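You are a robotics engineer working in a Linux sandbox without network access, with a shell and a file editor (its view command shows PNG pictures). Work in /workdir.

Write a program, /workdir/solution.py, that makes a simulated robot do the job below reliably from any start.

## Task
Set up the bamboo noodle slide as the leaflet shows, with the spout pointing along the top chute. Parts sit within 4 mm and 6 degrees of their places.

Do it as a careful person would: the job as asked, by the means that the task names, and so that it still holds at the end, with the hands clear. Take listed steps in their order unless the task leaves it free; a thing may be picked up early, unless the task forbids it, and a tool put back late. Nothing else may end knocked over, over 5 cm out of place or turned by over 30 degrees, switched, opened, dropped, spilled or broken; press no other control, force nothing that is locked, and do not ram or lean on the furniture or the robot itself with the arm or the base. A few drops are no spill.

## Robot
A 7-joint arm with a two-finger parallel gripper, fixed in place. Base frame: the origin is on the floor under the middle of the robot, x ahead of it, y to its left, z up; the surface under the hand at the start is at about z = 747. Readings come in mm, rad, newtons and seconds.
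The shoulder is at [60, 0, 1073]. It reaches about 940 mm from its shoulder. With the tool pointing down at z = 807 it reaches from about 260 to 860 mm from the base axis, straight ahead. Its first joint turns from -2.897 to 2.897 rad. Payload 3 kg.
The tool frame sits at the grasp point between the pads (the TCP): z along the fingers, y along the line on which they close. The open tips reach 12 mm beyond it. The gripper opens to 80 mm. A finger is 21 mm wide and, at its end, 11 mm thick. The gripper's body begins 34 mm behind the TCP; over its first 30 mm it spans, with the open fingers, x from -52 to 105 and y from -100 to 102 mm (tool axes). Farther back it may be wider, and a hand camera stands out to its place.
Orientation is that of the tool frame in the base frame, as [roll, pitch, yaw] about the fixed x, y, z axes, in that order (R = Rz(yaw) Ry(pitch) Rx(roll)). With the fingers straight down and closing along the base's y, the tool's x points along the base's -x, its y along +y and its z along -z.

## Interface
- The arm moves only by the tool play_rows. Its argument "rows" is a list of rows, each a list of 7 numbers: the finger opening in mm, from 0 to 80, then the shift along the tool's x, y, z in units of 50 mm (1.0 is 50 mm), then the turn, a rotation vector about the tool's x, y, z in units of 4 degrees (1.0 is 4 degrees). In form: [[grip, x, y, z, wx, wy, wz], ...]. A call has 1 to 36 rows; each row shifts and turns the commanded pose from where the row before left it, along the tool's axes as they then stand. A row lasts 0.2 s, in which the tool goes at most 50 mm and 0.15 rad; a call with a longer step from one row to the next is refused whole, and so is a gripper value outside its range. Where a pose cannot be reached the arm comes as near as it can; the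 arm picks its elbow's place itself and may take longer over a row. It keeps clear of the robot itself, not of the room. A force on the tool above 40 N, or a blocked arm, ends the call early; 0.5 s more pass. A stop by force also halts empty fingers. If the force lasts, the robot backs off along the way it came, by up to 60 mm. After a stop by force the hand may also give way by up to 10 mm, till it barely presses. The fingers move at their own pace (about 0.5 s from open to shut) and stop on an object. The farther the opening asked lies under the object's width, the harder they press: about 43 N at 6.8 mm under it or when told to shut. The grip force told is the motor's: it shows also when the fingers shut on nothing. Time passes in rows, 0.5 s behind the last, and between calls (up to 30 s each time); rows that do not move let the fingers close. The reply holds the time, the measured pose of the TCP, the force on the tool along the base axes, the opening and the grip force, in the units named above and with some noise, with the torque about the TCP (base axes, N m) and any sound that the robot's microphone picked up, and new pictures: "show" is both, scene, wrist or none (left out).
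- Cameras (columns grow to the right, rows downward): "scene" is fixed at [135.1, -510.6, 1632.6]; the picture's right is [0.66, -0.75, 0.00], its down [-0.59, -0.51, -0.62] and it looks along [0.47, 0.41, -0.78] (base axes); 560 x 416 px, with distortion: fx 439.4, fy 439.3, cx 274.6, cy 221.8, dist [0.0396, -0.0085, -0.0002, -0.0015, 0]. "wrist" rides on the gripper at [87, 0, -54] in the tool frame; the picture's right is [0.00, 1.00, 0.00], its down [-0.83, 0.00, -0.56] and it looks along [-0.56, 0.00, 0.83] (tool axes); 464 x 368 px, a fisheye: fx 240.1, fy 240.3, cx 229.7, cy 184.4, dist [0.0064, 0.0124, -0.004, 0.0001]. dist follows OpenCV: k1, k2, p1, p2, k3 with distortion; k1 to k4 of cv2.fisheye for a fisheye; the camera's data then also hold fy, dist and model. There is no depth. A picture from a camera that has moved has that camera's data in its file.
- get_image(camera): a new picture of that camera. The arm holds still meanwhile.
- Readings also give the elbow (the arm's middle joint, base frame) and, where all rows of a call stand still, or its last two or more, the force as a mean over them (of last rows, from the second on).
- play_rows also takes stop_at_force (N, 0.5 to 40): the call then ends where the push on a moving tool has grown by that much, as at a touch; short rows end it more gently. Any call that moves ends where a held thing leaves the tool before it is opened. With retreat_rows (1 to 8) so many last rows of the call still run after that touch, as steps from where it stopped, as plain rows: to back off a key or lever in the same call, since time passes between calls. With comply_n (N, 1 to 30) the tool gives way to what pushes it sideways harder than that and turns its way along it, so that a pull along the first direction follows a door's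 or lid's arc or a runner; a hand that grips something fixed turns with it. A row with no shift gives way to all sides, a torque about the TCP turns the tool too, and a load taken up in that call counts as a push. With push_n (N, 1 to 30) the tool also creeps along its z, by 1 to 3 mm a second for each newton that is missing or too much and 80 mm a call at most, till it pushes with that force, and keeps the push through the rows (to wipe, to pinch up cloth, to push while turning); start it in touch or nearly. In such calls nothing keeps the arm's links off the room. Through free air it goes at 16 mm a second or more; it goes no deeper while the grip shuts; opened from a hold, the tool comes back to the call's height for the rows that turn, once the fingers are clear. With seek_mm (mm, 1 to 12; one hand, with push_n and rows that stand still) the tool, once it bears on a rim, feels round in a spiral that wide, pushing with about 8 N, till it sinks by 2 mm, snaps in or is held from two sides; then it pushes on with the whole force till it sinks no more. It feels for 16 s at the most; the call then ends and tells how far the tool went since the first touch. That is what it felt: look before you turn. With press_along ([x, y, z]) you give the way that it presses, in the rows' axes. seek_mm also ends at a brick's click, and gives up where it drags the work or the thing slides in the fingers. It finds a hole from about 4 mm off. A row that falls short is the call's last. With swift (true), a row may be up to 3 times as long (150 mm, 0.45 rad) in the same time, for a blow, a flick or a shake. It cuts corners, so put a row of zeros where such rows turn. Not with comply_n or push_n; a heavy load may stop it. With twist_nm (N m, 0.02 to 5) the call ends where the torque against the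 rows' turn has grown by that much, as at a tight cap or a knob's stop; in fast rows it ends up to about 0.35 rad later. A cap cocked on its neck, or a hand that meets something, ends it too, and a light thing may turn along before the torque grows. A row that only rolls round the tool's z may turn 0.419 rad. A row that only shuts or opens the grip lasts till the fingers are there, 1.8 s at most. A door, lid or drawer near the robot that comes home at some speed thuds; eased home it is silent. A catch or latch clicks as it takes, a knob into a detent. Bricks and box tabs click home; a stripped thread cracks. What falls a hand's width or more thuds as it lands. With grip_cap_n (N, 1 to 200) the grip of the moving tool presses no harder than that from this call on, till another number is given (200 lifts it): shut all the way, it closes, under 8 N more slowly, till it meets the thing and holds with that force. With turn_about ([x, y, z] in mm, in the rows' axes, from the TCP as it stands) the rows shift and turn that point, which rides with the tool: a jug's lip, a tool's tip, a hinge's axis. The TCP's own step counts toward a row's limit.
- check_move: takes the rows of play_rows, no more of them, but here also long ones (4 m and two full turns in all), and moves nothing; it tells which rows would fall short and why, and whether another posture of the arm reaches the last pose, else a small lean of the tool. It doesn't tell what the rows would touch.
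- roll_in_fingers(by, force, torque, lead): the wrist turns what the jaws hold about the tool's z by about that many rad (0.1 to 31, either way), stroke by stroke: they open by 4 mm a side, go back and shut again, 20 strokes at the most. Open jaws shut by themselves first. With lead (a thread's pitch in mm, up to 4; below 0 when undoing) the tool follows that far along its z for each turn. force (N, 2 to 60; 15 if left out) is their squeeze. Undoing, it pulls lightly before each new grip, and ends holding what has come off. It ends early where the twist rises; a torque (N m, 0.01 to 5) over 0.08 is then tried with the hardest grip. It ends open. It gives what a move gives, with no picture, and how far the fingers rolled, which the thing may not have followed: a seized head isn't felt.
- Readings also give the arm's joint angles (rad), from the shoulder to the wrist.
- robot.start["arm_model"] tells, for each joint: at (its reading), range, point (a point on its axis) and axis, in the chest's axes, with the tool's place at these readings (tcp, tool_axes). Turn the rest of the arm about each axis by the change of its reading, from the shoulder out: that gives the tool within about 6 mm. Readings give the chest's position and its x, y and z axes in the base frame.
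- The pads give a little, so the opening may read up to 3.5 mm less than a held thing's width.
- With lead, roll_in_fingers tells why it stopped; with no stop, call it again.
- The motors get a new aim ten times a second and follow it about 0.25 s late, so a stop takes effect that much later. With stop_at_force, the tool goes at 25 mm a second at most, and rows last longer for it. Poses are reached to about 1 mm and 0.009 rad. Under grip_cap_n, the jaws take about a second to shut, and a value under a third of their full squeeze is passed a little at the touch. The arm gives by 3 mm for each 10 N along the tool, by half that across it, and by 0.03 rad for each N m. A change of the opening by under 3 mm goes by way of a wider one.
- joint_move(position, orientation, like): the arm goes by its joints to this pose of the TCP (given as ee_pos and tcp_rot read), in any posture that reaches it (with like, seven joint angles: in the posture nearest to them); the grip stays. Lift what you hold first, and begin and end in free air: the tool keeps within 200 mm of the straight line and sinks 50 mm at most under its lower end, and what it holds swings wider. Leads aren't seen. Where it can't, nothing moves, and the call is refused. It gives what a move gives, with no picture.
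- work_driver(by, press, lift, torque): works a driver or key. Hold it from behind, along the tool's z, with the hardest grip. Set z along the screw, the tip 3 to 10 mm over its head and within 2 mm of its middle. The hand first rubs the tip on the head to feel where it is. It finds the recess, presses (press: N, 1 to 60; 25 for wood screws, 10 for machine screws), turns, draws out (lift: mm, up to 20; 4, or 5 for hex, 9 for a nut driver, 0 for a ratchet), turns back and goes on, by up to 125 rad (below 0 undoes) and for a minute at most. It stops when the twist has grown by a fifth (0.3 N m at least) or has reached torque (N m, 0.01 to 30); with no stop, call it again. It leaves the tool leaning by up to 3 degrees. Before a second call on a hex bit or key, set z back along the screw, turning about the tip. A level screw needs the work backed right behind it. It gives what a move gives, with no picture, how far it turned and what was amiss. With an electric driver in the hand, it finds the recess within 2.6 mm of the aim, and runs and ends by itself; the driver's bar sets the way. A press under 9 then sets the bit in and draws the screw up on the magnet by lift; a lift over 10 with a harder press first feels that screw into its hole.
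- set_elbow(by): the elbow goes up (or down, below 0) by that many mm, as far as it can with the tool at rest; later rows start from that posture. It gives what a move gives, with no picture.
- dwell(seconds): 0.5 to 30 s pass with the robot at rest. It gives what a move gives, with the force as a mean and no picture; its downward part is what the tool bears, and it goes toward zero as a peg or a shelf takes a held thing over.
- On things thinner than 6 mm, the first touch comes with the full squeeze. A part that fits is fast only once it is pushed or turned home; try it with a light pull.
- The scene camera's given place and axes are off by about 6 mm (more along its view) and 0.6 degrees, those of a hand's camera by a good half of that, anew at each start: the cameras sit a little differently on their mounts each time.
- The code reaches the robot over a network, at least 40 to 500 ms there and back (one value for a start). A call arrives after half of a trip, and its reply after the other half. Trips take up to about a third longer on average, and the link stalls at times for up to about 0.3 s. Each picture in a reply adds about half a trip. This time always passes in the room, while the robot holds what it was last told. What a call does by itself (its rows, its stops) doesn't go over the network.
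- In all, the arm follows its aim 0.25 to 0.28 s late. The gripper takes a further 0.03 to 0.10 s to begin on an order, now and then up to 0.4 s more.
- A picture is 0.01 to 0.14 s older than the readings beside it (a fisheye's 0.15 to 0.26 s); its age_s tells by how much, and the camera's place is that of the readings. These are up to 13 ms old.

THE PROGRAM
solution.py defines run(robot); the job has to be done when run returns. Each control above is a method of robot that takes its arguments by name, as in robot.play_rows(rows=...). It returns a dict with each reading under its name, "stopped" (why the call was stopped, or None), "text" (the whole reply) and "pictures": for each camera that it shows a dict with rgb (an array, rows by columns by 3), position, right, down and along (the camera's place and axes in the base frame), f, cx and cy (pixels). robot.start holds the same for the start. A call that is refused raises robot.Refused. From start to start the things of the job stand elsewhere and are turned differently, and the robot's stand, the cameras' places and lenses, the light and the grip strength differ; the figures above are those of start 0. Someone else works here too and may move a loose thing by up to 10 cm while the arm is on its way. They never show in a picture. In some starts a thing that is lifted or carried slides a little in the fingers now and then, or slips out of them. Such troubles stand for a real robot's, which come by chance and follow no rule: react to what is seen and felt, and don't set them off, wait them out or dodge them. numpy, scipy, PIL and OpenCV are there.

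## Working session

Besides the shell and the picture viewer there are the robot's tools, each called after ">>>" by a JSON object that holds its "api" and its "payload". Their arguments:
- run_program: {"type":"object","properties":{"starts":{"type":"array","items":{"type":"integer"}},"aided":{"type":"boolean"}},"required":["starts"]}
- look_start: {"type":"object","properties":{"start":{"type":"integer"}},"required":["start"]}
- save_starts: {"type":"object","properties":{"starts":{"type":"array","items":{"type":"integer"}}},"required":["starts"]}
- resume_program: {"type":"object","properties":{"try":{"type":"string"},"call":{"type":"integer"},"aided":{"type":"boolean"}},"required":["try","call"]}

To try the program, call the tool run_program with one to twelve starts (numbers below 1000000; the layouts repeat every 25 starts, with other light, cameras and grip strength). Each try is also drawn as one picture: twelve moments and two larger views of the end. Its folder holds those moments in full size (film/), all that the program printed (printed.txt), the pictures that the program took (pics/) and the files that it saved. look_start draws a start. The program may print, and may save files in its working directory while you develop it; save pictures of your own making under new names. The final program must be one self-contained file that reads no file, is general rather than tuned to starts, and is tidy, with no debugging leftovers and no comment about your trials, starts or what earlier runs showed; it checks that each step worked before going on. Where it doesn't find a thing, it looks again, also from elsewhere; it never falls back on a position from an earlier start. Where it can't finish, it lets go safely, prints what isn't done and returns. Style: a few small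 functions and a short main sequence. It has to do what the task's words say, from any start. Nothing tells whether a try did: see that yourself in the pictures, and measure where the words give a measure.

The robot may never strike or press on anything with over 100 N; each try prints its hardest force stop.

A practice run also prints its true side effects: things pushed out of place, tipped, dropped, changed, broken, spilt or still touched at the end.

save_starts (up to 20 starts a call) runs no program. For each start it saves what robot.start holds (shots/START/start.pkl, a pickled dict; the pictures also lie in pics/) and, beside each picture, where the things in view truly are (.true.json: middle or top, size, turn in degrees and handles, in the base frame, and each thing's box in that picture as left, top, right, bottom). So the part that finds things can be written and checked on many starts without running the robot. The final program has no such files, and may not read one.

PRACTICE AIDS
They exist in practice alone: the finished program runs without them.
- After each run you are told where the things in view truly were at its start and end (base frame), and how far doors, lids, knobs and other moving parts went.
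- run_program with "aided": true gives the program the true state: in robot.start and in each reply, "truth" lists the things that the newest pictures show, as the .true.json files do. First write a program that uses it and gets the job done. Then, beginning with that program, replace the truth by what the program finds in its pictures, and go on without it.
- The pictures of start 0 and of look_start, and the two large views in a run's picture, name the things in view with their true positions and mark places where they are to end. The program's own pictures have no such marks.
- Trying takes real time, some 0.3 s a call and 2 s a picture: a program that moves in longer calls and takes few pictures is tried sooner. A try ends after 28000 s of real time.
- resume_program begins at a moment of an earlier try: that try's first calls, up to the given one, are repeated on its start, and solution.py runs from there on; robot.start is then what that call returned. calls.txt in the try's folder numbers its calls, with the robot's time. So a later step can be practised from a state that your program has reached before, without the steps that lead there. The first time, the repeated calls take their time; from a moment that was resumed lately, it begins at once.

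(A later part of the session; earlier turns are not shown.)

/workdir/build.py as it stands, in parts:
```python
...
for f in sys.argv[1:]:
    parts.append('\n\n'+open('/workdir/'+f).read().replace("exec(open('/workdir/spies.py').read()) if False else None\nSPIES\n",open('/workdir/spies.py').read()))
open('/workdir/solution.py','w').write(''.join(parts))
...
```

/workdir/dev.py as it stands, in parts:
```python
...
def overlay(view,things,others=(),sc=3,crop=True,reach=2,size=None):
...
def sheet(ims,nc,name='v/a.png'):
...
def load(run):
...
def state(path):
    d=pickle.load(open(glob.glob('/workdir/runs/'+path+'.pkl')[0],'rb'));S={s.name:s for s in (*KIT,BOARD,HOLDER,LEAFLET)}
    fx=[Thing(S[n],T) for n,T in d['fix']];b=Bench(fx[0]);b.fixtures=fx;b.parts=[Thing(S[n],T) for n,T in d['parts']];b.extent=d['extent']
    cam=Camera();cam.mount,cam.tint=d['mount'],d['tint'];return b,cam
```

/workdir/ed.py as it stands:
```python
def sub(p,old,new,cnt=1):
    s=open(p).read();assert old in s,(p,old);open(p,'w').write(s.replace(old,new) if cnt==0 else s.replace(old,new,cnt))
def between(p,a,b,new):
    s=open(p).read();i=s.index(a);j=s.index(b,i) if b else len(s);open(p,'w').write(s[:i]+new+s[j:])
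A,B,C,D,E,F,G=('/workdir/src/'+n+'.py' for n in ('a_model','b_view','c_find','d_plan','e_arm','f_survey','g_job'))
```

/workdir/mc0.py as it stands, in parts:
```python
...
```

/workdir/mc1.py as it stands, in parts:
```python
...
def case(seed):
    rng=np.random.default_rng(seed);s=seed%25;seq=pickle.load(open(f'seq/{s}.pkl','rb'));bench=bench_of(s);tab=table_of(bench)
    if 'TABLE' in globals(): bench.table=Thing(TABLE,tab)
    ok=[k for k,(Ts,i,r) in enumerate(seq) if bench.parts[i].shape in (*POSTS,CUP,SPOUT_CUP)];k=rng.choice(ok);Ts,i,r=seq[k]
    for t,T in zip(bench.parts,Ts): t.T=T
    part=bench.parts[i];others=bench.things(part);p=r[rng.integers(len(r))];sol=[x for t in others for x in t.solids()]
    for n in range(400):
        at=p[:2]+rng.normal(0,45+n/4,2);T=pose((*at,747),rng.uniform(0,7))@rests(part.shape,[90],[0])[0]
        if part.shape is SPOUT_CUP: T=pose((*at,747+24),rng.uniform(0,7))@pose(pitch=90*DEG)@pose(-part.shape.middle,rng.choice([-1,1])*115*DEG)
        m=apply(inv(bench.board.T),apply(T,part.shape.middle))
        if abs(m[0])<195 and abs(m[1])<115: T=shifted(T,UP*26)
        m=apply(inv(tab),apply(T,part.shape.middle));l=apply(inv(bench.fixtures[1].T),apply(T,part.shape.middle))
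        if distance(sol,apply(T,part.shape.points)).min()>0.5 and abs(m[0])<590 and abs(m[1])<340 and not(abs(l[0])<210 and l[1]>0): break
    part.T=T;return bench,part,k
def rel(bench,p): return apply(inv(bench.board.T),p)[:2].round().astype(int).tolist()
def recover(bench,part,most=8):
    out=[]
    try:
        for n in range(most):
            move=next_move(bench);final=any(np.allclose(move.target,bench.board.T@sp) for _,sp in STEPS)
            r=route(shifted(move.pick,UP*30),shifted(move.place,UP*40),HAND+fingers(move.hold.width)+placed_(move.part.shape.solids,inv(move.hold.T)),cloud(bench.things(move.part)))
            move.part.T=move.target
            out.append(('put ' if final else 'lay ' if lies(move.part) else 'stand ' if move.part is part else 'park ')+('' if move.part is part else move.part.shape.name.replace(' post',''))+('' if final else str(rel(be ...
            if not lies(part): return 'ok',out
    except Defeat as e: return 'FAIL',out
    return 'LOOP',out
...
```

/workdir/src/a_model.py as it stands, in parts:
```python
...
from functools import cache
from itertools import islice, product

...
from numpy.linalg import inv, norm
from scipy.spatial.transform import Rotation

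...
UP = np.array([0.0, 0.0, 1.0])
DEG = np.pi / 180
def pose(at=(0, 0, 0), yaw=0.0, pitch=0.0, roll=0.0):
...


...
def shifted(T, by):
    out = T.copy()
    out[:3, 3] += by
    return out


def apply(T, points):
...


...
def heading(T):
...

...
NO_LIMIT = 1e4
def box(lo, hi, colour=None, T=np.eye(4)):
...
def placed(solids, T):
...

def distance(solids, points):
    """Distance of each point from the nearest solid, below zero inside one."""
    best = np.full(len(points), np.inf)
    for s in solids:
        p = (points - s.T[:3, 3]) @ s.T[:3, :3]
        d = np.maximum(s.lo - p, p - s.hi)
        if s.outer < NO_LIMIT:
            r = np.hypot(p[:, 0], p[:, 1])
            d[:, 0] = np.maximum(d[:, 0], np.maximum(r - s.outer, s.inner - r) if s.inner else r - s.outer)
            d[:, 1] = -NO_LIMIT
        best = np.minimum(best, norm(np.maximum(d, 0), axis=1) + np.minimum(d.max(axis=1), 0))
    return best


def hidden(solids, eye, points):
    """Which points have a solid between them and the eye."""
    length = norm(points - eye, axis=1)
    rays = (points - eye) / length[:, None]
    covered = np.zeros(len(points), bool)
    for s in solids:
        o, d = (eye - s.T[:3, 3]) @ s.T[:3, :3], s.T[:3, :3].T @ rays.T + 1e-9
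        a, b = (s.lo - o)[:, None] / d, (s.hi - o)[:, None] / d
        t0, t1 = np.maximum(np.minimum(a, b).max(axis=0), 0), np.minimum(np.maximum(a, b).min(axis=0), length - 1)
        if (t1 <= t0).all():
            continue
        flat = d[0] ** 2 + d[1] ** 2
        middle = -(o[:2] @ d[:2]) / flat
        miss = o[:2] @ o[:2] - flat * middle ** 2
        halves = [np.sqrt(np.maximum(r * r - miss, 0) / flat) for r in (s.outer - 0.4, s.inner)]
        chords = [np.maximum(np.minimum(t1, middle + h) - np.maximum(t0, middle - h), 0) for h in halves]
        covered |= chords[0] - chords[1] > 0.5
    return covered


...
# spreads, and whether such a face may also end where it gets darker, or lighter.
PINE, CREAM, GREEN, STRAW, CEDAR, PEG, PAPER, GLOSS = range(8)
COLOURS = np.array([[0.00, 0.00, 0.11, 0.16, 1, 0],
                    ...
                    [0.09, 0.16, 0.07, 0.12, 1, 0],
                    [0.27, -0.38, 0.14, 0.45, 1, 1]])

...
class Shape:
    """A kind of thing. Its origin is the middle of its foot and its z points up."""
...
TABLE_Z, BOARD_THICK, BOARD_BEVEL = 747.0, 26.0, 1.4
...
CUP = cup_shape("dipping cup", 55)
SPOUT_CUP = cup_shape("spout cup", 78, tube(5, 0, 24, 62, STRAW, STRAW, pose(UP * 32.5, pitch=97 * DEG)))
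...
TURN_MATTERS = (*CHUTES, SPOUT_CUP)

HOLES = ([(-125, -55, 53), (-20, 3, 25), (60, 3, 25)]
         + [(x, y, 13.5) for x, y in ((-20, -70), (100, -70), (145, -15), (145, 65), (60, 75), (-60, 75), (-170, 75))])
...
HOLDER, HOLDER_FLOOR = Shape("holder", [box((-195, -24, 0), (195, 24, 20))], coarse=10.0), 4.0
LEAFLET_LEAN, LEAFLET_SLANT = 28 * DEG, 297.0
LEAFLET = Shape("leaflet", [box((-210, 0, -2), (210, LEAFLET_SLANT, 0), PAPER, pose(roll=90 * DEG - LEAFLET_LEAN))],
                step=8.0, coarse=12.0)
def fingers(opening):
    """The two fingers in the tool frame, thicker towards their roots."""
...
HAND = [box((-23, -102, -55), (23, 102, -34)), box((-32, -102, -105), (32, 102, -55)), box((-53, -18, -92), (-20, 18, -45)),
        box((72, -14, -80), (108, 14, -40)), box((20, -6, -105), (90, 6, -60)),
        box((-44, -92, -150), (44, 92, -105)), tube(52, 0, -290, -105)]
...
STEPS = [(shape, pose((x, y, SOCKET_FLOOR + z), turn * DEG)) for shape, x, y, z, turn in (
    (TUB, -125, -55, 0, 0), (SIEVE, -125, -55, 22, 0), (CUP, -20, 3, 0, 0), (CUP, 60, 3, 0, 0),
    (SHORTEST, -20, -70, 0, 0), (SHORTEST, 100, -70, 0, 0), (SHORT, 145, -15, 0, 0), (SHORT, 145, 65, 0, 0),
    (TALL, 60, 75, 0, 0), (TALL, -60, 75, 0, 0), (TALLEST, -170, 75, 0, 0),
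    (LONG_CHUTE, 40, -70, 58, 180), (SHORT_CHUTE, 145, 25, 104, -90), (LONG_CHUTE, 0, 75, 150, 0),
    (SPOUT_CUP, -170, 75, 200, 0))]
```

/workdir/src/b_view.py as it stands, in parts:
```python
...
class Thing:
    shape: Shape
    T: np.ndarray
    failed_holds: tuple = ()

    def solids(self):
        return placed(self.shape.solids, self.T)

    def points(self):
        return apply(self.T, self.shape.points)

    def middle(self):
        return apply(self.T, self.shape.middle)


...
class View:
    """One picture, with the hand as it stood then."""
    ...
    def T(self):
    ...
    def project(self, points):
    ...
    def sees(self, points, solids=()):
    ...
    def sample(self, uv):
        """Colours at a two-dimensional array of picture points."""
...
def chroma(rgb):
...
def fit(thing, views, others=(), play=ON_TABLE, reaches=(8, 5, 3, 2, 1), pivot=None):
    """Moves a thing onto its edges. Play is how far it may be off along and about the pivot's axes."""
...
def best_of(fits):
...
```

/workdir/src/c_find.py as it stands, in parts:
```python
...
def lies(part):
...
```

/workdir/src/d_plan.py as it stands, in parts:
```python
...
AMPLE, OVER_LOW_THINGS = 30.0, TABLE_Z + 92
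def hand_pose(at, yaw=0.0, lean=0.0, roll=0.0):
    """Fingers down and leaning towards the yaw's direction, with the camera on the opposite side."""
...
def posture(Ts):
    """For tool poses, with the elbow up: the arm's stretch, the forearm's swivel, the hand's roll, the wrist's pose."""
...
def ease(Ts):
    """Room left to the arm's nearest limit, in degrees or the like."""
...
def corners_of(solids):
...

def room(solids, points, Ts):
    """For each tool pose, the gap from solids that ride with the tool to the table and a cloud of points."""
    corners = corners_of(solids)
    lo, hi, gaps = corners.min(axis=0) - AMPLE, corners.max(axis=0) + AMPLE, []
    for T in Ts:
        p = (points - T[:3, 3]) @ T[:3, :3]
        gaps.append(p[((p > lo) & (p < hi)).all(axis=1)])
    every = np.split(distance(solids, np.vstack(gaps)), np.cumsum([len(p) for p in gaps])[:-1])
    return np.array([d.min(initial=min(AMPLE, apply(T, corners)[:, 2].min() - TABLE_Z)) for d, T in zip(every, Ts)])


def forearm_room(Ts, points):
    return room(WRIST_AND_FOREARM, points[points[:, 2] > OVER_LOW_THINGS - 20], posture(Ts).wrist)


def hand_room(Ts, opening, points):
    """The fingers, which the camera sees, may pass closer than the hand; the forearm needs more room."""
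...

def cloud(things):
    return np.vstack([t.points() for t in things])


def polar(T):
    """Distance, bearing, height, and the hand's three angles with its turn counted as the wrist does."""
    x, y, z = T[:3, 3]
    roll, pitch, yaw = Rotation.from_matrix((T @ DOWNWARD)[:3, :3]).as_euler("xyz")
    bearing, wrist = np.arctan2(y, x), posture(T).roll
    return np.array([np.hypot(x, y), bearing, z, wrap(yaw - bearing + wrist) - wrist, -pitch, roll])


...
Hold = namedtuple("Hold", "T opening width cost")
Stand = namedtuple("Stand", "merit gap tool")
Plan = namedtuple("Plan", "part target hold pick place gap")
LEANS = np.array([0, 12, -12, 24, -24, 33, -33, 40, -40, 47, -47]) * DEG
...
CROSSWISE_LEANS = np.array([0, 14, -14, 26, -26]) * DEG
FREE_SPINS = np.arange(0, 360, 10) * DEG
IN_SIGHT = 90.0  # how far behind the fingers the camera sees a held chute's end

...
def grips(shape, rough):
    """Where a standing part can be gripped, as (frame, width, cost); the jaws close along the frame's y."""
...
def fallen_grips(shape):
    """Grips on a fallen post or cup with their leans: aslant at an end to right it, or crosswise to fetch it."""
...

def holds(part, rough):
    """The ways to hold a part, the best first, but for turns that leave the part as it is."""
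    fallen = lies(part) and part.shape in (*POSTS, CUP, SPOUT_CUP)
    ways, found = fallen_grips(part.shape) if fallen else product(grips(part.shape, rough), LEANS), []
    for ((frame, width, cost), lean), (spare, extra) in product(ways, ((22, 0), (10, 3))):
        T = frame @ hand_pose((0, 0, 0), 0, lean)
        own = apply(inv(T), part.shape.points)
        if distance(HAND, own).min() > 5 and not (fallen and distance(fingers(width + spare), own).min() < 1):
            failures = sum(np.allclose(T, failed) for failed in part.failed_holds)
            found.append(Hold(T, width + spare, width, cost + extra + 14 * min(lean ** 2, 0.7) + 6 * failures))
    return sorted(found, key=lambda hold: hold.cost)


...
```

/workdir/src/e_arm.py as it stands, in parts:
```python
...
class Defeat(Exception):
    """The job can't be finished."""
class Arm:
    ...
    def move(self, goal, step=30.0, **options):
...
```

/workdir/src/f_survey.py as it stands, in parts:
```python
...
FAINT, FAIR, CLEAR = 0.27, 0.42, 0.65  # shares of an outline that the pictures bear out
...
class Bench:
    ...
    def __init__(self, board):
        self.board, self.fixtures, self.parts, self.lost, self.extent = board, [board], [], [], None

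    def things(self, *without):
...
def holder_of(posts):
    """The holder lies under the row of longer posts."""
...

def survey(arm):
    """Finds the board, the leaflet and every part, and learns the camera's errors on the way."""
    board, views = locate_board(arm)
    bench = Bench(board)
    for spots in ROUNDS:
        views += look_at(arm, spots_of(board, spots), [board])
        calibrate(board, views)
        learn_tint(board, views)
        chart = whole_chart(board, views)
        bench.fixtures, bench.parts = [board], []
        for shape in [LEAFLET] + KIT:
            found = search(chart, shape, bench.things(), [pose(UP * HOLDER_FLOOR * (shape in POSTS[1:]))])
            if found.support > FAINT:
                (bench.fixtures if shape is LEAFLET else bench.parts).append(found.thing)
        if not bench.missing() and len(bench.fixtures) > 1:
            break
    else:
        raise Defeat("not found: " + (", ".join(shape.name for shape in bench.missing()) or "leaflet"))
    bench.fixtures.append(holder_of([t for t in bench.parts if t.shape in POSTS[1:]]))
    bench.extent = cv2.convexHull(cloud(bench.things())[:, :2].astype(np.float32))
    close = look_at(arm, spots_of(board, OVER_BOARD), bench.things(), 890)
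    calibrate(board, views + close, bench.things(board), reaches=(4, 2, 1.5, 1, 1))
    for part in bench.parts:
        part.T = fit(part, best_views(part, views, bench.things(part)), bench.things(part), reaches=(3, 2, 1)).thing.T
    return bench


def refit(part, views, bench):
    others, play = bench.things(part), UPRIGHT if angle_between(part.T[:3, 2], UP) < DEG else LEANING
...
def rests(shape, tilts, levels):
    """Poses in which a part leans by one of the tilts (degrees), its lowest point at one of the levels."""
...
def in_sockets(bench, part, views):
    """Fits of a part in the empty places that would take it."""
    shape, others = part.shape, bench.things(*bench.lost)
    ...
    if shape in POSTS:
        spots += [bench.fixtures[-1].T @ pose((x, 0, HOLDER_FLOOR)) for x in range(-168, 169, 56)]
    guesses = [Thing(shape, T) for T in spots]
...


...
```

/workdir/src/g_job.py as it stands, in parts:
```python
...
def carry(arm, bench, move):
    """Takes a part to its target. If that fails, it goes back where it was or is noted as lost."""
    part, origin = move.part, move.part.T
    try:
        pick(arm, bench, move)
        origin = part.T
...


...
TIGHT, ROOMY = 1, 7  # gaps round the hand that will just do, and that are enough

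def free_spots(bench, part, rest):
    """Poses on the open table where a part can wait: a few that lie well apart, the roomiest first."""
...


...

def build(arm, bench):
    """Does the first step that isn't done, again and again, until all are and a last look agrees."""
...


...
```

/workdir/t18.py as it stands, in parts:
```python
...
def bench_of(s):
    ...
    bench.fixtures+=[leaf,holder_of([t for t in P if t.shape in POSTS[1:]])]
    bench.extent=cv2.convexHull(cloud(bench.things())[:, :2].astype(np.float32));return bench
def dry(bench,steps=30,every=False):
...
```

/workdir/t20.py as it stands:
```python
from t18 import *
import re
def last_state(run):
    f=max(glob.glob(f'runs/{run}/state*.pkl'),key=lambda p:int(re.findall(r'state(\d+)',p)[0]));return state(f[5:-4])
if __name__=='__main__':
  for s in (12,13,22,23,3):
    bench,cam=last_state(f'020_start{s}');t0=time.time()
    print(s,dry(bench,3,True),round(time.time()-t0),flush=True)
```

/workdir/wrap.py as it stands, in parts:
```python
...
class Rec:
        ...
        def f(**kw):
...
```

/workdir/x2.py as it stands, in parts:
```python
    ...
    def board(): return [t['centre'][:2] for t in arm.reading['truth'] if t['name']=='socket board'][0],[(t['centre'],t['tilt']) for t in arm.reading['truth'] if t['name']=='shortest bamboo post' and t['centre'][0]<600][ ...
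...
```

View /workdir/v/a.png

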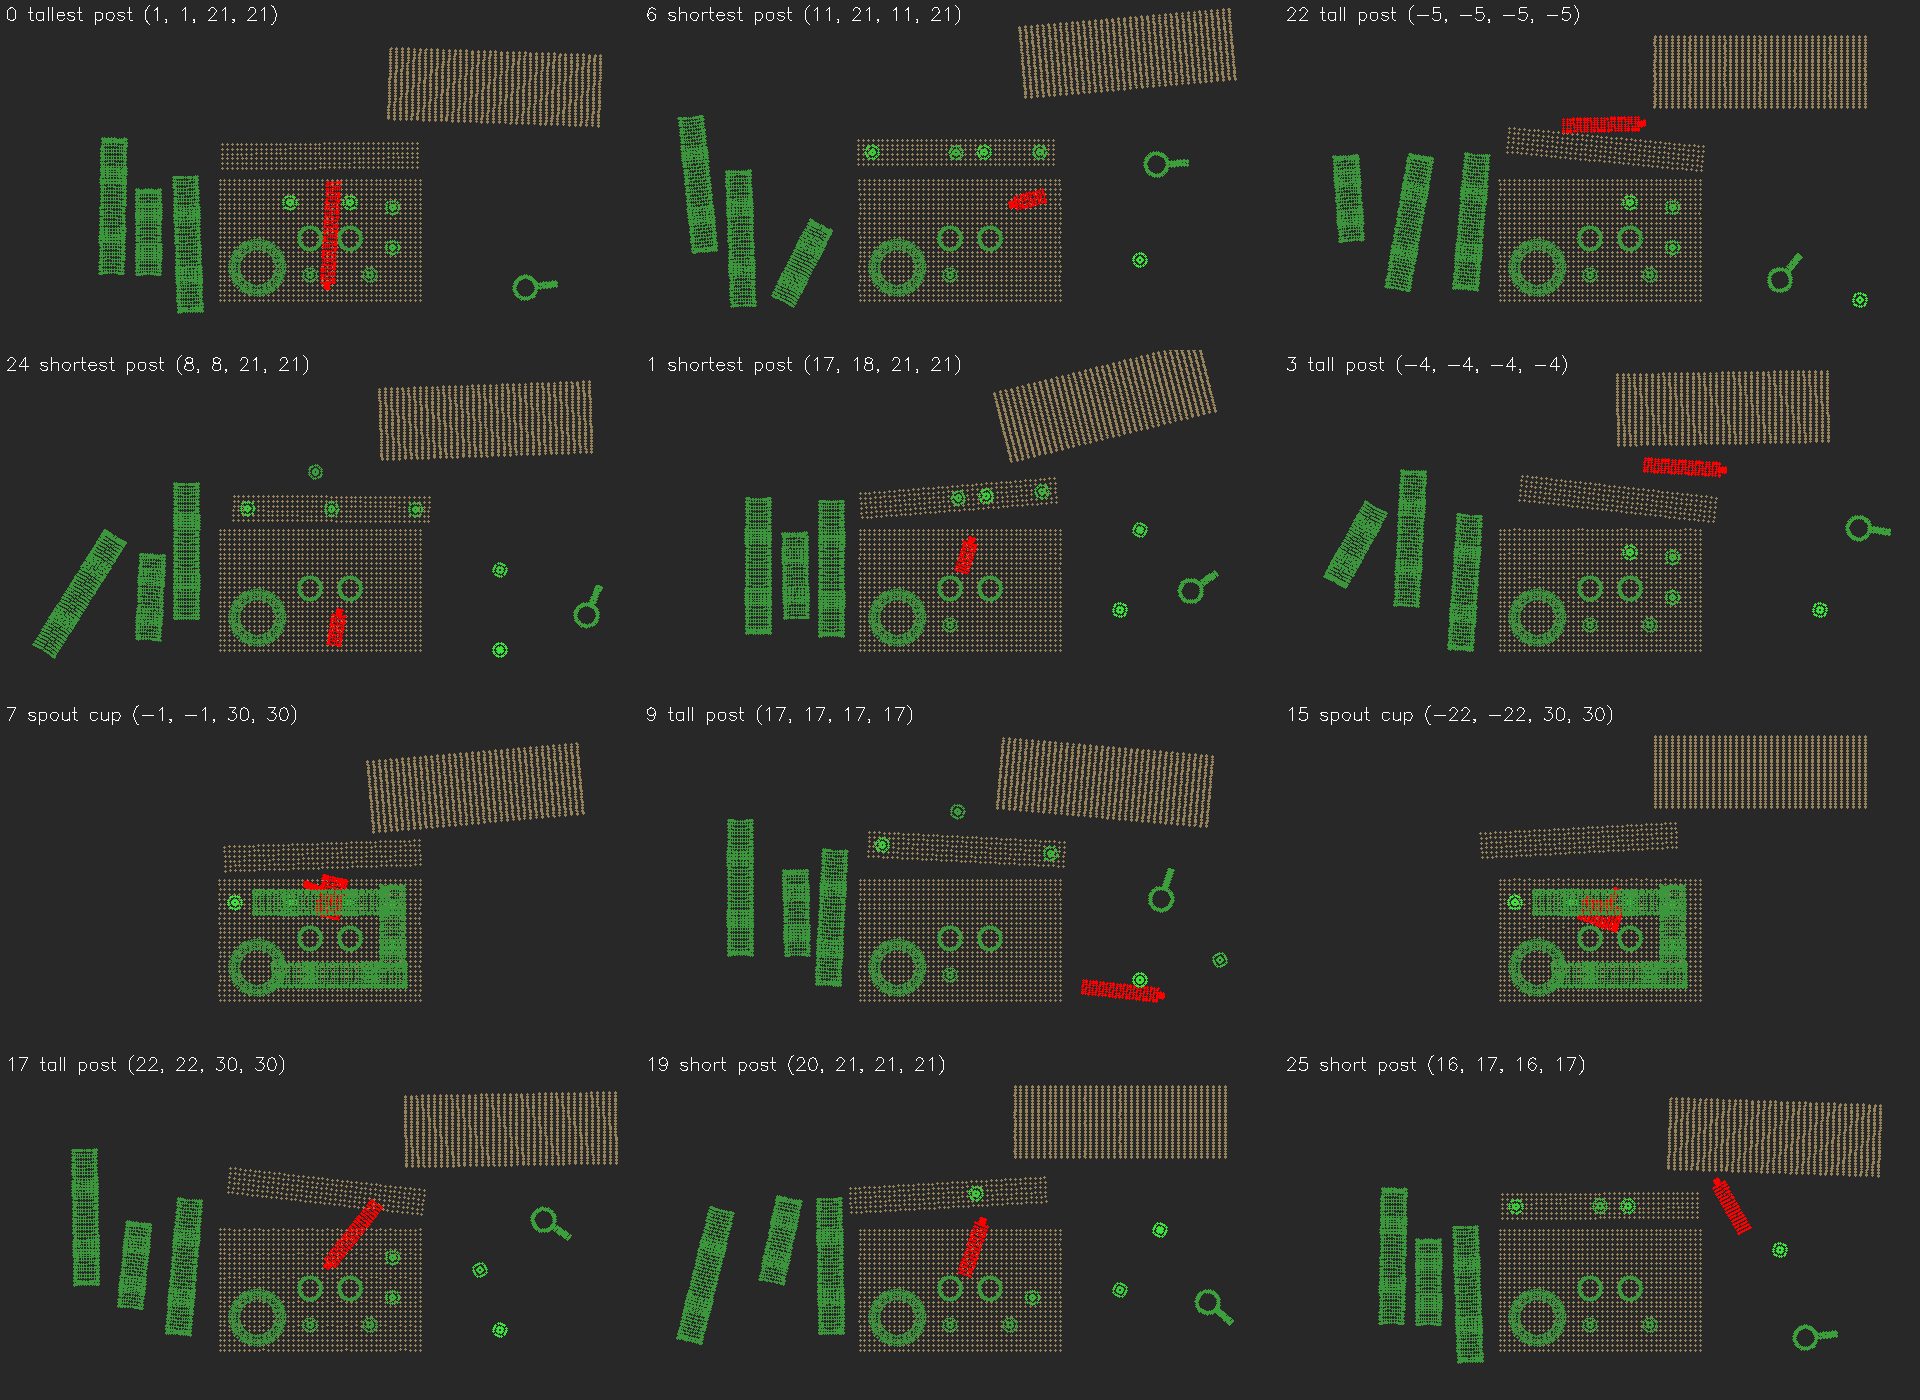

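```bash
cd /workdir && cp -r src src_022 && python -m cProfile -s tottime mc1.py - 17 8 2>&1 | head -32 | cut -c1-150
cat > t41.py <<'E'
from dev import *
# table colour
import re
for run in sorted(os.path.basename(p) for p in glob.glob('runs/022*')):
    L=load(run);c0=min(int(re.findall(r'state(\d+)',p)[0]) for p in glob.glob(f'runs/{run}/state*.pkl'));bench,cam=state(f'{run}/state{c0}')
    V=[View(r,'wrist',cam) for n,k,r in L[1:c0+1] if 'wrist' in r['pictures']];sol=[s for t in bench.things() for s in t.solids()]
    P=apply(bench.board.T,[(x,y,0) for x,y in product(range(-540,541,30),(-90,150,300,420)) if abs(x)>220 and (x<0 or y<200)]);C=np.vstack([v.sample(v.project(P)[None])[0][v.sees(P,sol)] for v in V]);ch=chroma(C)-cam.tint
    print(run,np.percentile(ch[:,0],[10,50,90]),np.percentile(ch[:,1],[10,50,90]))
E
python t41.py
```

```text
FAIL 17 tall post [63, 108] z39 51s 
ok 8 tall post [-126, 70] z39 69s lay [400, 40]:7 | put :13
         19274514 function calls (19259794 primitive calls) in 120.550 seconds

   Ordered by: internal time

   ncalls  tottime  percall  cumtime  percall filename:lineno(function)
  1194147   33.633    0.000   33.633    0.000 {method 'reduce' of 'numpy.ufunc' objects}
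    13255   15.552    0.001   58.966    0.004 d_plan.py:48(room)
    21562   14.804    0.001   36.174    0.002 a_model.py:96(distance)
   273249    8.299    0.000   11.663    0.000 a_model.py:24(pose)
    23502    7.466    0.000   23.199    0.001 d_plan.py:20(posture)
   549023    5.790    0.000   18.440    0.000 _linalg.py:2623(norm)
     7312    3.355    0.000   99.382    0.014 d_plan.py:181(best_stand)
    30828    3.126    0.000    8.641    0.000 g_job.py:188(<genexpr>)
   171335    2.062    0.000    2.511    0.000 a_model.py:48(apply)
   264448    1.707    0.000    5.237    0.000 a_model.py:52(unit)
    47004    1.593    0.000    4.945    0.000 numeric.py:1556(cross)
   329028    1.505    0.000    2.238    0.000 numeric.py:1420(normalize_axis_tuple)
   164514    1.115    0.000    3.865    0.000 numeric.py:1482(moveaxis)
   273282    1.109    0.000    1.530    0.000 _twodim_base_impl.py:176(eye)
   878747    0.974    0.000    0.974    0.000 {built-in method numpy.asarray}
  1500399    0.734    0.000    0.734    0.000 {built-in method builtins.isinstance}
    13259    0.692    0.000    2.235    0.000 d_plan.py:44(corners_of)
   184953    0.609    0.000    0.609    0.000 {built-in method numpy.array}
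   179228    0.591    0.000    1.635    0.000 a_model.py:64(dot)
   263242    0.590    0.000    0.839    0.000 a_model.py:42(shifted)
    26877    0.562    0.000    0.922    0.000 shape_base.py:220(vstack)
    14666    0.543    0.000   17.483    0.001 d_plan.py:37(ease)
   547171    0.524    0.000    0.524    0.000 {method 'match' of 're.Pattern' objects}
   547574    0.517    0.000    0.865    0.000 __init__.py:330(_compile)
     4423    0.517    0.000   12.618    0.003 d_plan.py:59(forearm_room)
022_start28 [-0.16 -0.14 -0.08] [-0.11 -0.01  0.03]
022_start32 [-0.17 -0.15 -0.12] [-0.07 -0.01  0.06]
022_start34 [-0.18 -0.16 -0.12] [-0.11 -0.04 -0.  ]
022_start42 [-0.17 -0.15 -0.09] [-0.1  -0.02  0.01]
022_start44 [-0.18 -0.15 -0.12] [-0.11 -0.04  0.01]
022_start45 [-0.18 -0.15 -0.12] [-0.1  -0.03  0.03]
022_start48 [-0.19 -0.17 -0.14] [-0.17 -0.08 -0.02]
022_start49 [-0.16 -0.15 -0.11] [-0.06 -0.01  0.04]
```

```bash
cd /workdir && python - <<'E'
from ed import *
between(A,"def distance(solids","def hidden",'''def distance(solids, points):
    """Distance of each point from the nearest solid, below zero inside one."""
    best = np.full(len(points), np.inf)
    for s in solids:
        p = s.T[:3, :3].T @ (points - s.T[:3, 3]).T
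        d = np.maximum(s.lo[:, None] - p, p - s.hi[:, None])
        if s.outer < NO_LIMIT:
            r = np.hypot(p[0], p[1])
            d[0] = np.maximum(d[0], np.maximum(r - s.outer, s.inner - r) if s.inner else r - s.outer)
            d[1] = -NO_LIMIT
        best = np.minimum(best, norm(np.maximum(d, 0), axis=0) + np.minimum(d.max(axis=0), 0))
    return best


''')
sub(A,'''    out = T.copy()
    out[:3, 3] += by''','''    out = T.copy()
    out[..., :3, 3] += by''')
sub(A,"PAPER, GLOSS = range(8)","PAPER, GLOSS, WALNUT = range(9)")
sub(A,"0.14, 0.45, 1, 1]])","0.14, 0.45, 1, 1],\n                    [-0.15, -0.03, 0.08, 0.14, 1, 1]])")
sub(A,"HOLES = (",'TABLE = Shape("table", [box((-600, -350, -1), (600, 350, 0), WALNUT)], step=15.0, coarse=100.0)\nHOLES = (')
sub(A,"LEAFLET_LEAN, LEAFLET_SLANT =","HOLDER_SLOTS = [pose((x, 0, HOLDER_FLOOR)) for x in range(-168, 169, 56)]\nLEAFLET_LEAN, LEAFLET_SLANT =")
sub(F,"spots += [bench.fixtures[-1].T @ pose((x, 0, HOLDER_FLOOR)) for x in range(-168, 169, 56)]","spots += bench.slots")
sub(F,"        self.board, self.fixtures, self.parts, self.lost, self.extent = board, [board], [], [], None\n",
"        self.board, self.fixtures, self.parts, self.lost = board, [board], [], []\n        self.extent, self.slots = None, []\n")
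sub(F,"def survey(arm):",'''def extent_of(bench, views):
    """The outline of the table, or, if its edges aren't clear, of what stands on it."""
    guesses = [Thing(TABLE, bench.board.T @ pose(yaw=turn * DEG) @ pose((0, 190, 0))) for turn in range(-6, 7, 3)]
    table = best_of(fit(guess, views, reaches=(40, 20, 10, 5)) for guess in guesses)
    points = table.thing.points() if table.support > FAIR else cloud(bench.things())
    return cv2.convexHull(points[:, :2].astype(np.float32))


def survey(arm):''')
sub(F,'''    bench.fixtures.append(holder_of([t for t in bench.parts if t.shape in POSTS[1:]]))
    bench.extent = cv2.convexHull(cloud(bench.things())[:, :2].astype(np.float32))
''','')
sub(F,'''reaches=(3, 2, 1)).thing.T
    return bench''','''reaches=(3, 2, 1)).thing.T
    holder = holder_of([t for t in bench.parts if t.shape in POSTS[1:]])
    bench.fixtures.append(holder)
    bench.extent, bench.slots = extent_of(bench, views), [holder.T @ slot for slot in HOLDER_SLOTS]
    return bench''')
E
cat > t42.py <<'E'
from t20 import *
for run in sorted(os.path.basename(p) for p in glob.glob('runs/022*')):
    L=load(run);c0=min(int(re.findall(r'state(\d+)',p)[0]) for p in glob.glob(f'runs/{run}/state*.pkl'));bench,cam=state(f'{run}/state{c0}')
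    views=[View(r,'wrist',cam) for n,k,r in L[1:c0+1] if 'wrist' in r['pictures']][:7];t0=time.time()
    guesses = [Thing(TABLE, bench.board.T @ pose(yaw=turn * DEG) @ pose((0, 190, 0))) for turn in range(-6, 7, 3)]
    F=[fit(guess, views, reaches=(40, 20, 10, 5)) for guess in guesses];f=best_of(F)
    print(run,np.array([x.support for x in F]),f.count,f.thing.T[:2,3],round(heading(f.thing.T)/DEG,1),apply(inv(bench.board.T),f.thing.T[:3,3]),round(time.time()-t0,1))
sheet([overlay(v,[f.thing],sc=1,crop=False) for v in views],4)
E
python t42.py
```

```text
022_start28 [0.56 0.56 0.56 0.56 0.14] 750 [760.29 148.96] -90.0 [ 22.28 200.01  -0.  ] 0.8
022_start32 [0.13 0.54 0.54 0.54 0.54] 682 [503.52 572.64] -45.0 [  4.5  176.43  -0.01] 0.8
022_start34 [0.51 0.52 0.52 0.52 0.08] 767 [573.2  573.63] -45.0 [ 12.5  189.29  -0.  ] 0.7
022_start42 [0.57 0.57 0.57 0.35 0.06] 693 [810.08 150.05] -89.9 [  9.78 191.97  -0.  ] 0.7
022_start44 [0.58 0.58 0.58 0.58 0.58] 765 [502.89 571.96] -45.0 [  0.08 201.8   -0.  ] 0.7
022_start45 [0.11 0.54 0.53 0.53 0.54] 722 [466.99 608.94] -45.0 [-24.55 195.9   -0.  ] 0.7
022_start48 [0.65 0.65 0.65 0.65 0.65] 712 [760.96 100.73] -90.0 [-19.   203.92  -0.  ] 0.7
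022_start49 [0.45 0.57 0.57 0.57 0.18] 747 [810.76   0.7 ] -90.0 [  6.76 171.38  -0.  ] 1.1
```

```bash
cd /workdir && python - <<'E'
from ed import *
between(D,"def room(solids","def forearm_room",'''def room(solids, points, Ts):
    """For each tool pose, the gap from solids that ride with the tool to the table and a cloud of points."""
    corners = corners_of(solids)
    lo, hi, near = corners.min(axis=0)[:, None] - AMPLE, corners.max(axis=0)[:, None] + AMPLE, []
    for T in Ts:
        p = T[:3, :3].T @ (points - T[:3, 3]).T
        near.append(p.T[((p > lo) & (p < hi)).all(axis=0)])
    gaps = np.split(distance(solids, np.vstack(near)), np.cumsum([len(p) for p in near])[:-1])
    return np.minimum([d.min(initial=AMPLE) for d in gaps], over_table(corners, np.array(Ts)))


''')
sub(D,'''def room(solids''','''def over_table(points, Ts):
    """For each pose, the height over the table of the lowest of the points that ride with it."""
    return (Ts[:, 2, :3] @ points.T).min(axis=1) + Ts[:, 2, 3] - TABLE_Z


def room(solids''')
between(D,"def cloud(things)","def polar",'''def shadows(things):
    """Points under the parts that stand on posts: nothing can be reached there from above."""
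    raised = [t.points()[::3] for t in things if t.T[2, 3] > TABLE_Z + 50 and not lies(t)]
    return np.vstack([np.zeros((0, 3))] + [p - UP * down for p in raised for down in range(25, 200, 25)])


def cloud(things):
    points = np.vstack([t.points() for t in things] + [shadows(things)])
    return points[points[:, 2] > TABLE_Z - 5]


''')
sub(D,"FREE_SPINS = np.arange(0, 360, 10) * DEG","FREE_SPINS = np.arange(0, 360, 10) * DEG\nSPUN = np.array([pose(yaw=yaw) for yaw in FREE_SPINS])")
between(D,"def holds(part",None,'''def can_roll(shape):
    return shape in (*POSTS, CUP, SPOUT_CUP)


@cache
def holds(shape, fallen, rough):
    """The ways to hold a part, but for turns that leave the part as it is."""
    ways, found = fallen_grips(shape) if fallen else product(grips(shape, rough), LEANS), []
    for ((frame, width, cost), lean), (spare, extra) in product(ways, ((22, 0), (10, 3))):
        T = frame @ hand_pose((0, 0, 0), 0, lean)
        own = apply(inv(T), shape.points)
        if distance(HAND, own).min() > 5 and not (fallen and distance(fingers(width + spare), own).min() < 1):
            found.append(Hold(T, width + spare, width, cost + extra + 14 * min(lean ** 2, 0.7)))
    return found


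@cache
def hand_corners(opening):
    return corners_of(fingers(opening) + HAND)


def tools_for(T, shape, hold):
    """The tool poses for a hold on a part at T that point downward and stay above the table."""
    tools = T @ (SPUN[:1] if shape in TURN_MATTERS else SPUN) @ hold.T
    return tools[(tools[:, 2, 2] < -0.55) & (over_table(hand_corners(hold.opening), tools) > 0)]


def best_stand(T, shape, hold, points, lift):
    """The roomiest tool pose for a hold on a part at T; its merit is 0 at best."""
    tools = tools_for(T, shape, hold)
    slack = np.minimum(ease(tools), ease(shifted(tools, UP * lift))) if len(tools) else np.zeros(0)
    tools, slack = tools[slack > 14], slack[slack > 14]
    if not len(tools):
        return NO_STAND
    gaps = hand_room(tools, hold.opening, points)
    merits = -np.maximum(18 - gaps, 0) ** 2 / 12 - 8 * np.exp(-slack / 20) - 0.3 * abs(posture(tools).roll)
    best = merits.argmax()
    return Stand(merits[best], gaps[best], tools[best]) if gaps[best] > 0 else NO_STAND


def lift_height(T, others):
    """How far a part at T has to rise to pass over its neighbours."""
    points = cloud([t for t in others if t.shape is not LEAFLET])
    return max(60, points[norm(points[:, :2] - T[:2, 3], axis=1) < 130, 2].max(initial=0) + 15 - T[2, 3])


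def covered(T, shape, others):
    return distance(placed(shape.solids, T), shadows(others)).min(initial=1) < -1


def stands(T, shape, every, others):
    """Gives a function from a hold's number to its best stand on a part at T."""
    if covered(T, shape, others):
        return lambda i: NO_STAND
    points, lift = cloud(others), lift_height(T, others)
    near = points[norm(points[:, :2] - T[:2, 3], axis=1) < 330 + (points[:, 2] - TABLE_Z)]
    return cache(lambda i: best_stand(T, shape, every[i], near, lift))


def planner(part, others, rough=False):
    """Gives a function from a target to the best plan for taking a part there; with none, the gap is below zero."""
    every = [hold._replace(cost=hold.cost + 6 * sum(np.allclose(hold.T, T) for T in part.failed_holds))
             for hold in holds(part.shape, lies(part) and can_roll(part.shape), rough)]
    every = sorted((hold for hold in every if len(tools_for(part.T, part.shape, hold))), key=lambda hold: hold.cost)
    pick = stands(part.T, part.shape, every, others)

    def plan(target):
        place, best, top = stands(target, part.shape, every, others), Plan(part, target, None, None, None, -99), -np.inf
        for i, hold in enumerate(every):
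            if -hold.cost > top and len(tools_for(target, part.shape, hold)) and pick(i).merit - hold.cost > top:
                merit = pick(i).merit + place(i).merit - hold.cost
                if merit > top:
                    top, gap = merit, min(pick(i).gap, place(i).gap)
                    best = Plan(part, target, hold, pick(i).tool, place(i).tool, gap)
        return best

    return plan
''')
sub(D,'Plan = namedtuple("Plan"','NO_STAND = Stand(-np.inf, -99, None)\nPlan = namedtuple("Plan"')
between(G,"def free_spots","def build(",'''def free_spots(bench, shape, others, lying=False):
    """Poses in which a part can wait, on the open table or else in the holder; the roomiest first."""
    rest = rests(shape, [90], [0])[0] if lying else np.eye(4)
    turns = range(0, 360, 30) if lying else range(0, 360, 45) if shape in TURN_MATTERS else [0]
    few, nearest, spots = apply(rest, shape.points[::len(shape.points) // 16]), KDTree(cloud(others)[:, :2]), []
    for x, y, turn in product(range(-560, 561, 40), range(-120, 401, 40), turns):
        at = apply(bench.board.T, (x, y, 0))
        T = pose(at, np.arctan2(at[1], at[0]) + turn * DEG)
        own = apply(T, few)[:, :2]
        gap = nearest.query(own, distance_upper_bound=130)[0].min()
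        if gap > 30 and all(cv2.pointPolygonTest(bench.extent, p, True) > 25 for p in own.tolist()):
            spots.append((min(gap, 130) - 0.25 * abs(norm(at[:2]) - 600), turn, T @ rest))
    chosen = {turn: [] for turn in turns}
    for _, turn, T in sorted(spots, key=lambda spot: -spot[0]):
        if all(norm(T[:3, 3] - at) > 70 for at in chosen[turn]) and len(chosen[turn]) < 16:
            chosen[turn].append(T[:3, 3])
            yield T
    if shape in POSTS and not lying:
        yield from (T for T in bench.slots if all(norm(t.T[:3, 3] - T[:3, 3]) > 20 or t.shape is HOLDER for t in others))


def gap_of(chain):
    return min(move.gap for move in chain)


def first_roomy(chains):
    """The first chain of plans with enough room, or else the roomiest that will do, or None."""
    tight = []
    for chain in chains:
        if gap_of(chain) >= ROOMY:
            return chain
        tight += [chain] * int(gap_of(chain) >= TIGHT)
    return max(tight, key=gap_of, default=None)


def ways(bench, part, target, others):
    """Chains of plans that take a part to a target or, if there is none or the part lies, stand it on the table."""
    to, fallen = planner(part, others, rough=True), lies(part) and can_roll(part.shape)
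    if target is not None:
        yield [planner(part, others)(target)]
    if to(part.T).gap < TIGHT:
        return
    if target is None or fallen:
        yield from ([to(spot)] for spot in free_spots(bench, part.shape, others))
    if target is not None or fallen:
        for spot in free_spots(bench, part.shape, others, fallen):
            onward = planner(Thing(part.shape, spot), others)(pose((*spot[:2, 3], TABLE_Z)) if fallen else target)
            if onward.gap >= TIGHT:
                yield [to(spot), onward]


def in_the_way(thing, chain):
    points = cloud([thing])
    return any(hand_room([move.pick, move.place], move.hold.opening, points).min() < min(move.gap, ROOMY) - 0.01
               or distance(placed(move.part.shape.solids, move.target), points).min() < 30
               or covered(move.part.T, move.part.shape, [thing]) for move in chain)


def blockers(bench, part, target):
    """The few things that keep a part from its target, and the chain of plans that works without them."""
    built, others, found = list(filter(None, bench.placed())), list(bench.fixtures), []
    chain = first_roomy(ways(bench, part, target, others))
    loose = sorted((t for t in bench.parts if t not in built), key=lambda t: (-t.moves, t.shape.height))
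    for thing in built + loose:
        if chain and thing is not part:
            other = first_roomy(ways(bench, part, target, others + [thing])) if in_the_way(thing, chain) else chain
            if other and (thing in built or gap_of(other) > min(gap_of(chain), ROOMY) - 2):
                chain, others = other, others + [thing]
            else:
                found.append(thing)
    return (built[-1:] if set(found) & set(built) else found[::-1]), chain


def ways_to_make_room(bench, part, target, depth=2):
    """Plans that move aside what blocks a part, or what blocks that in turn. Steps are undone from the last."""
    found, chain = blockers(bench, part, target)
    for thing in found:
        others = bench.things(thing)
        to = planner(thing, others, rough=True)
        yield from ([to(spot)] for spot in free_spots(bench, thing.shape, others)
                    if not in_the_way(Thing(thing.shape, spot), chain))
    for thing in found * (depth > 1):
        yield from ways_to_make_room(bench, thing, None, depth - 1)


def strays(part):
    """Whether a loose part has tipped or come to rest on top of something."""
    return part.T[2, 2] < 0.99 or part.T[2, 3] > TABLE_Z + HOLDER_FLOOR + 2.5


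def next_move(bench):
    """The plan for the first step that isn't done, or for what has to be moved before it."""
    built = bench.placed()
    shape, spot = STEPS[built.index(None)]
    loose, target = [t for t in bench.parts if t not in built], bench.board.T @ spot
    part = max((t for t in loose if t.shape is shape or strays(t)),
               key=lambda t: (strays(t), t.shape is shape and min(planner(t, bench.things(t))(target).gap, 20)))
    target = target if part.shape is shape else None
    chain = first_roomy(one_after_another(ways(bench, part, target, bench.things(part)),
                                          ways_to_make_room(bench, part, target)))
    if not chain:
        raise Defeat(f"no way to move the {part.shape.name}")
    return chain[0]


''')
sub(A,"from itertools import islice, product","from itertools import chain as one_after_another, islice, product")
sub(A,"from scipy.spatial.transform","from scipy.spatial import KDTree\nfrom scipy.spatial.transform")
sub(B,"    failed_holds: tuple = ()","    moves: int = 0\n    failed_holds: tuple = ()")
sub(G,"    part, origin = move.part, move.part.T\n","    part, origin = move.part, move.part.T\n    part.moves += 1\n")
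sub('t18.py',"bench.extent=cv2.convexHull(cloud(bench.things())[:, :2].astype(np.float32));return bench","bench.slots=[bench.fixtures[-1].T@T for T in HOLDER_SLOTS];y=min((-90,-45),key=lambda a:abs(a*DEG-heading(b.T)))*DEG\n    bench.extent=cv2.convexHull(Thing(TABLE,pose(b.T[:3,3],y)@pose((0,195,0))).points()[:, :2].astype(np.float32));return bench")
sub('t18.py',"            part.T=T\n","            part.T=T;part.moves+=1\n")
sub('mc1.py',"            move.part.T=move.target\n","            move.part.T=move.target;move.part.moves+=1\n")
sub('mc0.py',"        part.T=move.target\n","        part.T=move.target;part.moves+=1\n")
sub('dev.py',"b.extent=d['extent']","b.extent=d['extent'];b.slots=[fx[-1].T@T for T in HOLDER_SLOTS]")
sub('spies.py',"b.extent=d['extent']","b.extent=d['extent'];b.slots=[fx[-1].T@T for T in HOLDER_SLOTS]")
E
(OMP_NUM_THREADS=1 timeout 560 python mc1.py - 17 8 0 6 22 24 15 > o1.txt 2>&1 & OMP_NUM_THREADS=1 timeout 560 python mc1.py - 1 3 7 9 19 25 4 5 > o2.txt 2>&1; wait); cat o1.txt o2.txt
```

```text
ok 17 tall post [63, 108] z39 5s lay [400, -120]:10 | put :13
ok 8 tall post [-126, 70] z39 5s lay [480, 0]:7 | put :13
ok 0 tallest post [21, 9] z39 70s park tall[320, 0]:19 | park tall[-560, -80]:30 | lay [480, 40]:9 | stand [480, 80]:13
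ok 6 shortest post [134, 79] z39 22s lay [440, 40]:7 | stand [520, -80]:8
FAIL 22 tall post [9, 231] z13 1s 
ok 24 shortest post [34, -75] z39 22s park tallest[480, 120]:30 | lay [320, -80]:8 | stand [320, -80]:8
ok 1 shortest post [14, 70] z39 21s lay [520, -80]:7 | stand [-560, -40]:8
FAIL 3 tall post [170, 245] z13 2s 
FAIL 7 spout cup [22, 85] z50 22s 
ok 9 tall post [326, -103] z13 24s park tallest[-560, -80]:30 | lay [360, -80]:17 | stand [360, -120]:11
ok 19 short post [28, 87] z39 25s lay [-360, -80]:10 | put :13
ok 25 short post [261, 170] z13 3s lay [280, -40]:16 | put :8
ok 4 tall post [34, 81] z39 36s lay [320, 40]:6 | stand [520, 120]:9
ok 5 tall post [73, 53] z39 9s lay [320, 160]:10 | put :13
```

```bash
cd /workdir && ls && wc -l src/*.py && cat o1.txt | tail -30
```

```text
build.py
cam.py
colstat.py
dev.py
ed.py
ev_cases.py
fitb.py
fitb2.py
lib0.py
mc0.py
mc1.py
mc2.py
mon.sh
mon.txt
mont.py
mount0.npy
o1.txt
o2.txt
pics
pics.py
rec_cases.py
runs
seq
shots
solution.py
spies.py
spout.pkl
src
src_022
start0
t1.py
t10.py
t11.py
t12.py
t13.py
t14.py
t15.py
t16.py
t17.py
t18.py
t19.py
t2.py
t20.py
t21.py
t22.py
t23.py
t24.py
t25.py
t26.py
t27.py
t28.py
t29.py
t3.py
t30.py
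t31.py
t32.py
t33.py
t34.py
t35.py
t36.py
t37.py
t38.py
t39.py
t4.py
t40.py
t41.py
t42.py
t5.py
t6.py
t7.py
t8.py
t9.py
tl.py
tr.py
unw.py
v
wrap.py
x1.py
x2.py
x3.py
  299 src/a_model.py
  209 src/b_view.py
  136 src/c_find.py
  258 src/d_plan.py
   75 src/e_arm.py
  219 src/f_survey.py
  320 src/g_job.py
 1516 total
ok 17 tall post [63, 108] z39 5s lay [400, -120]:10 | put :13
ok 8 tall post [-126, 70] z39 5s lay [480, 0]:7 | put :13
ok 0 tallest post [21, 9] z39 70s park tall[320, 0]:19 | park tall[-560, -80]:30 | lay [480, 40]:9 | stand [480, 80]:13
ok 6 shortest post [134, 79] z39 22s lay [440, 40]:7 | stand [520, -80]:8
FAIL 22 tall post [9, 231] z13 1s 
ok 24 shortest post [34, -75] z39 22s park tallest[480, 120]:30 | lay [320, -80]:8 | stand [320, -80]:8
```

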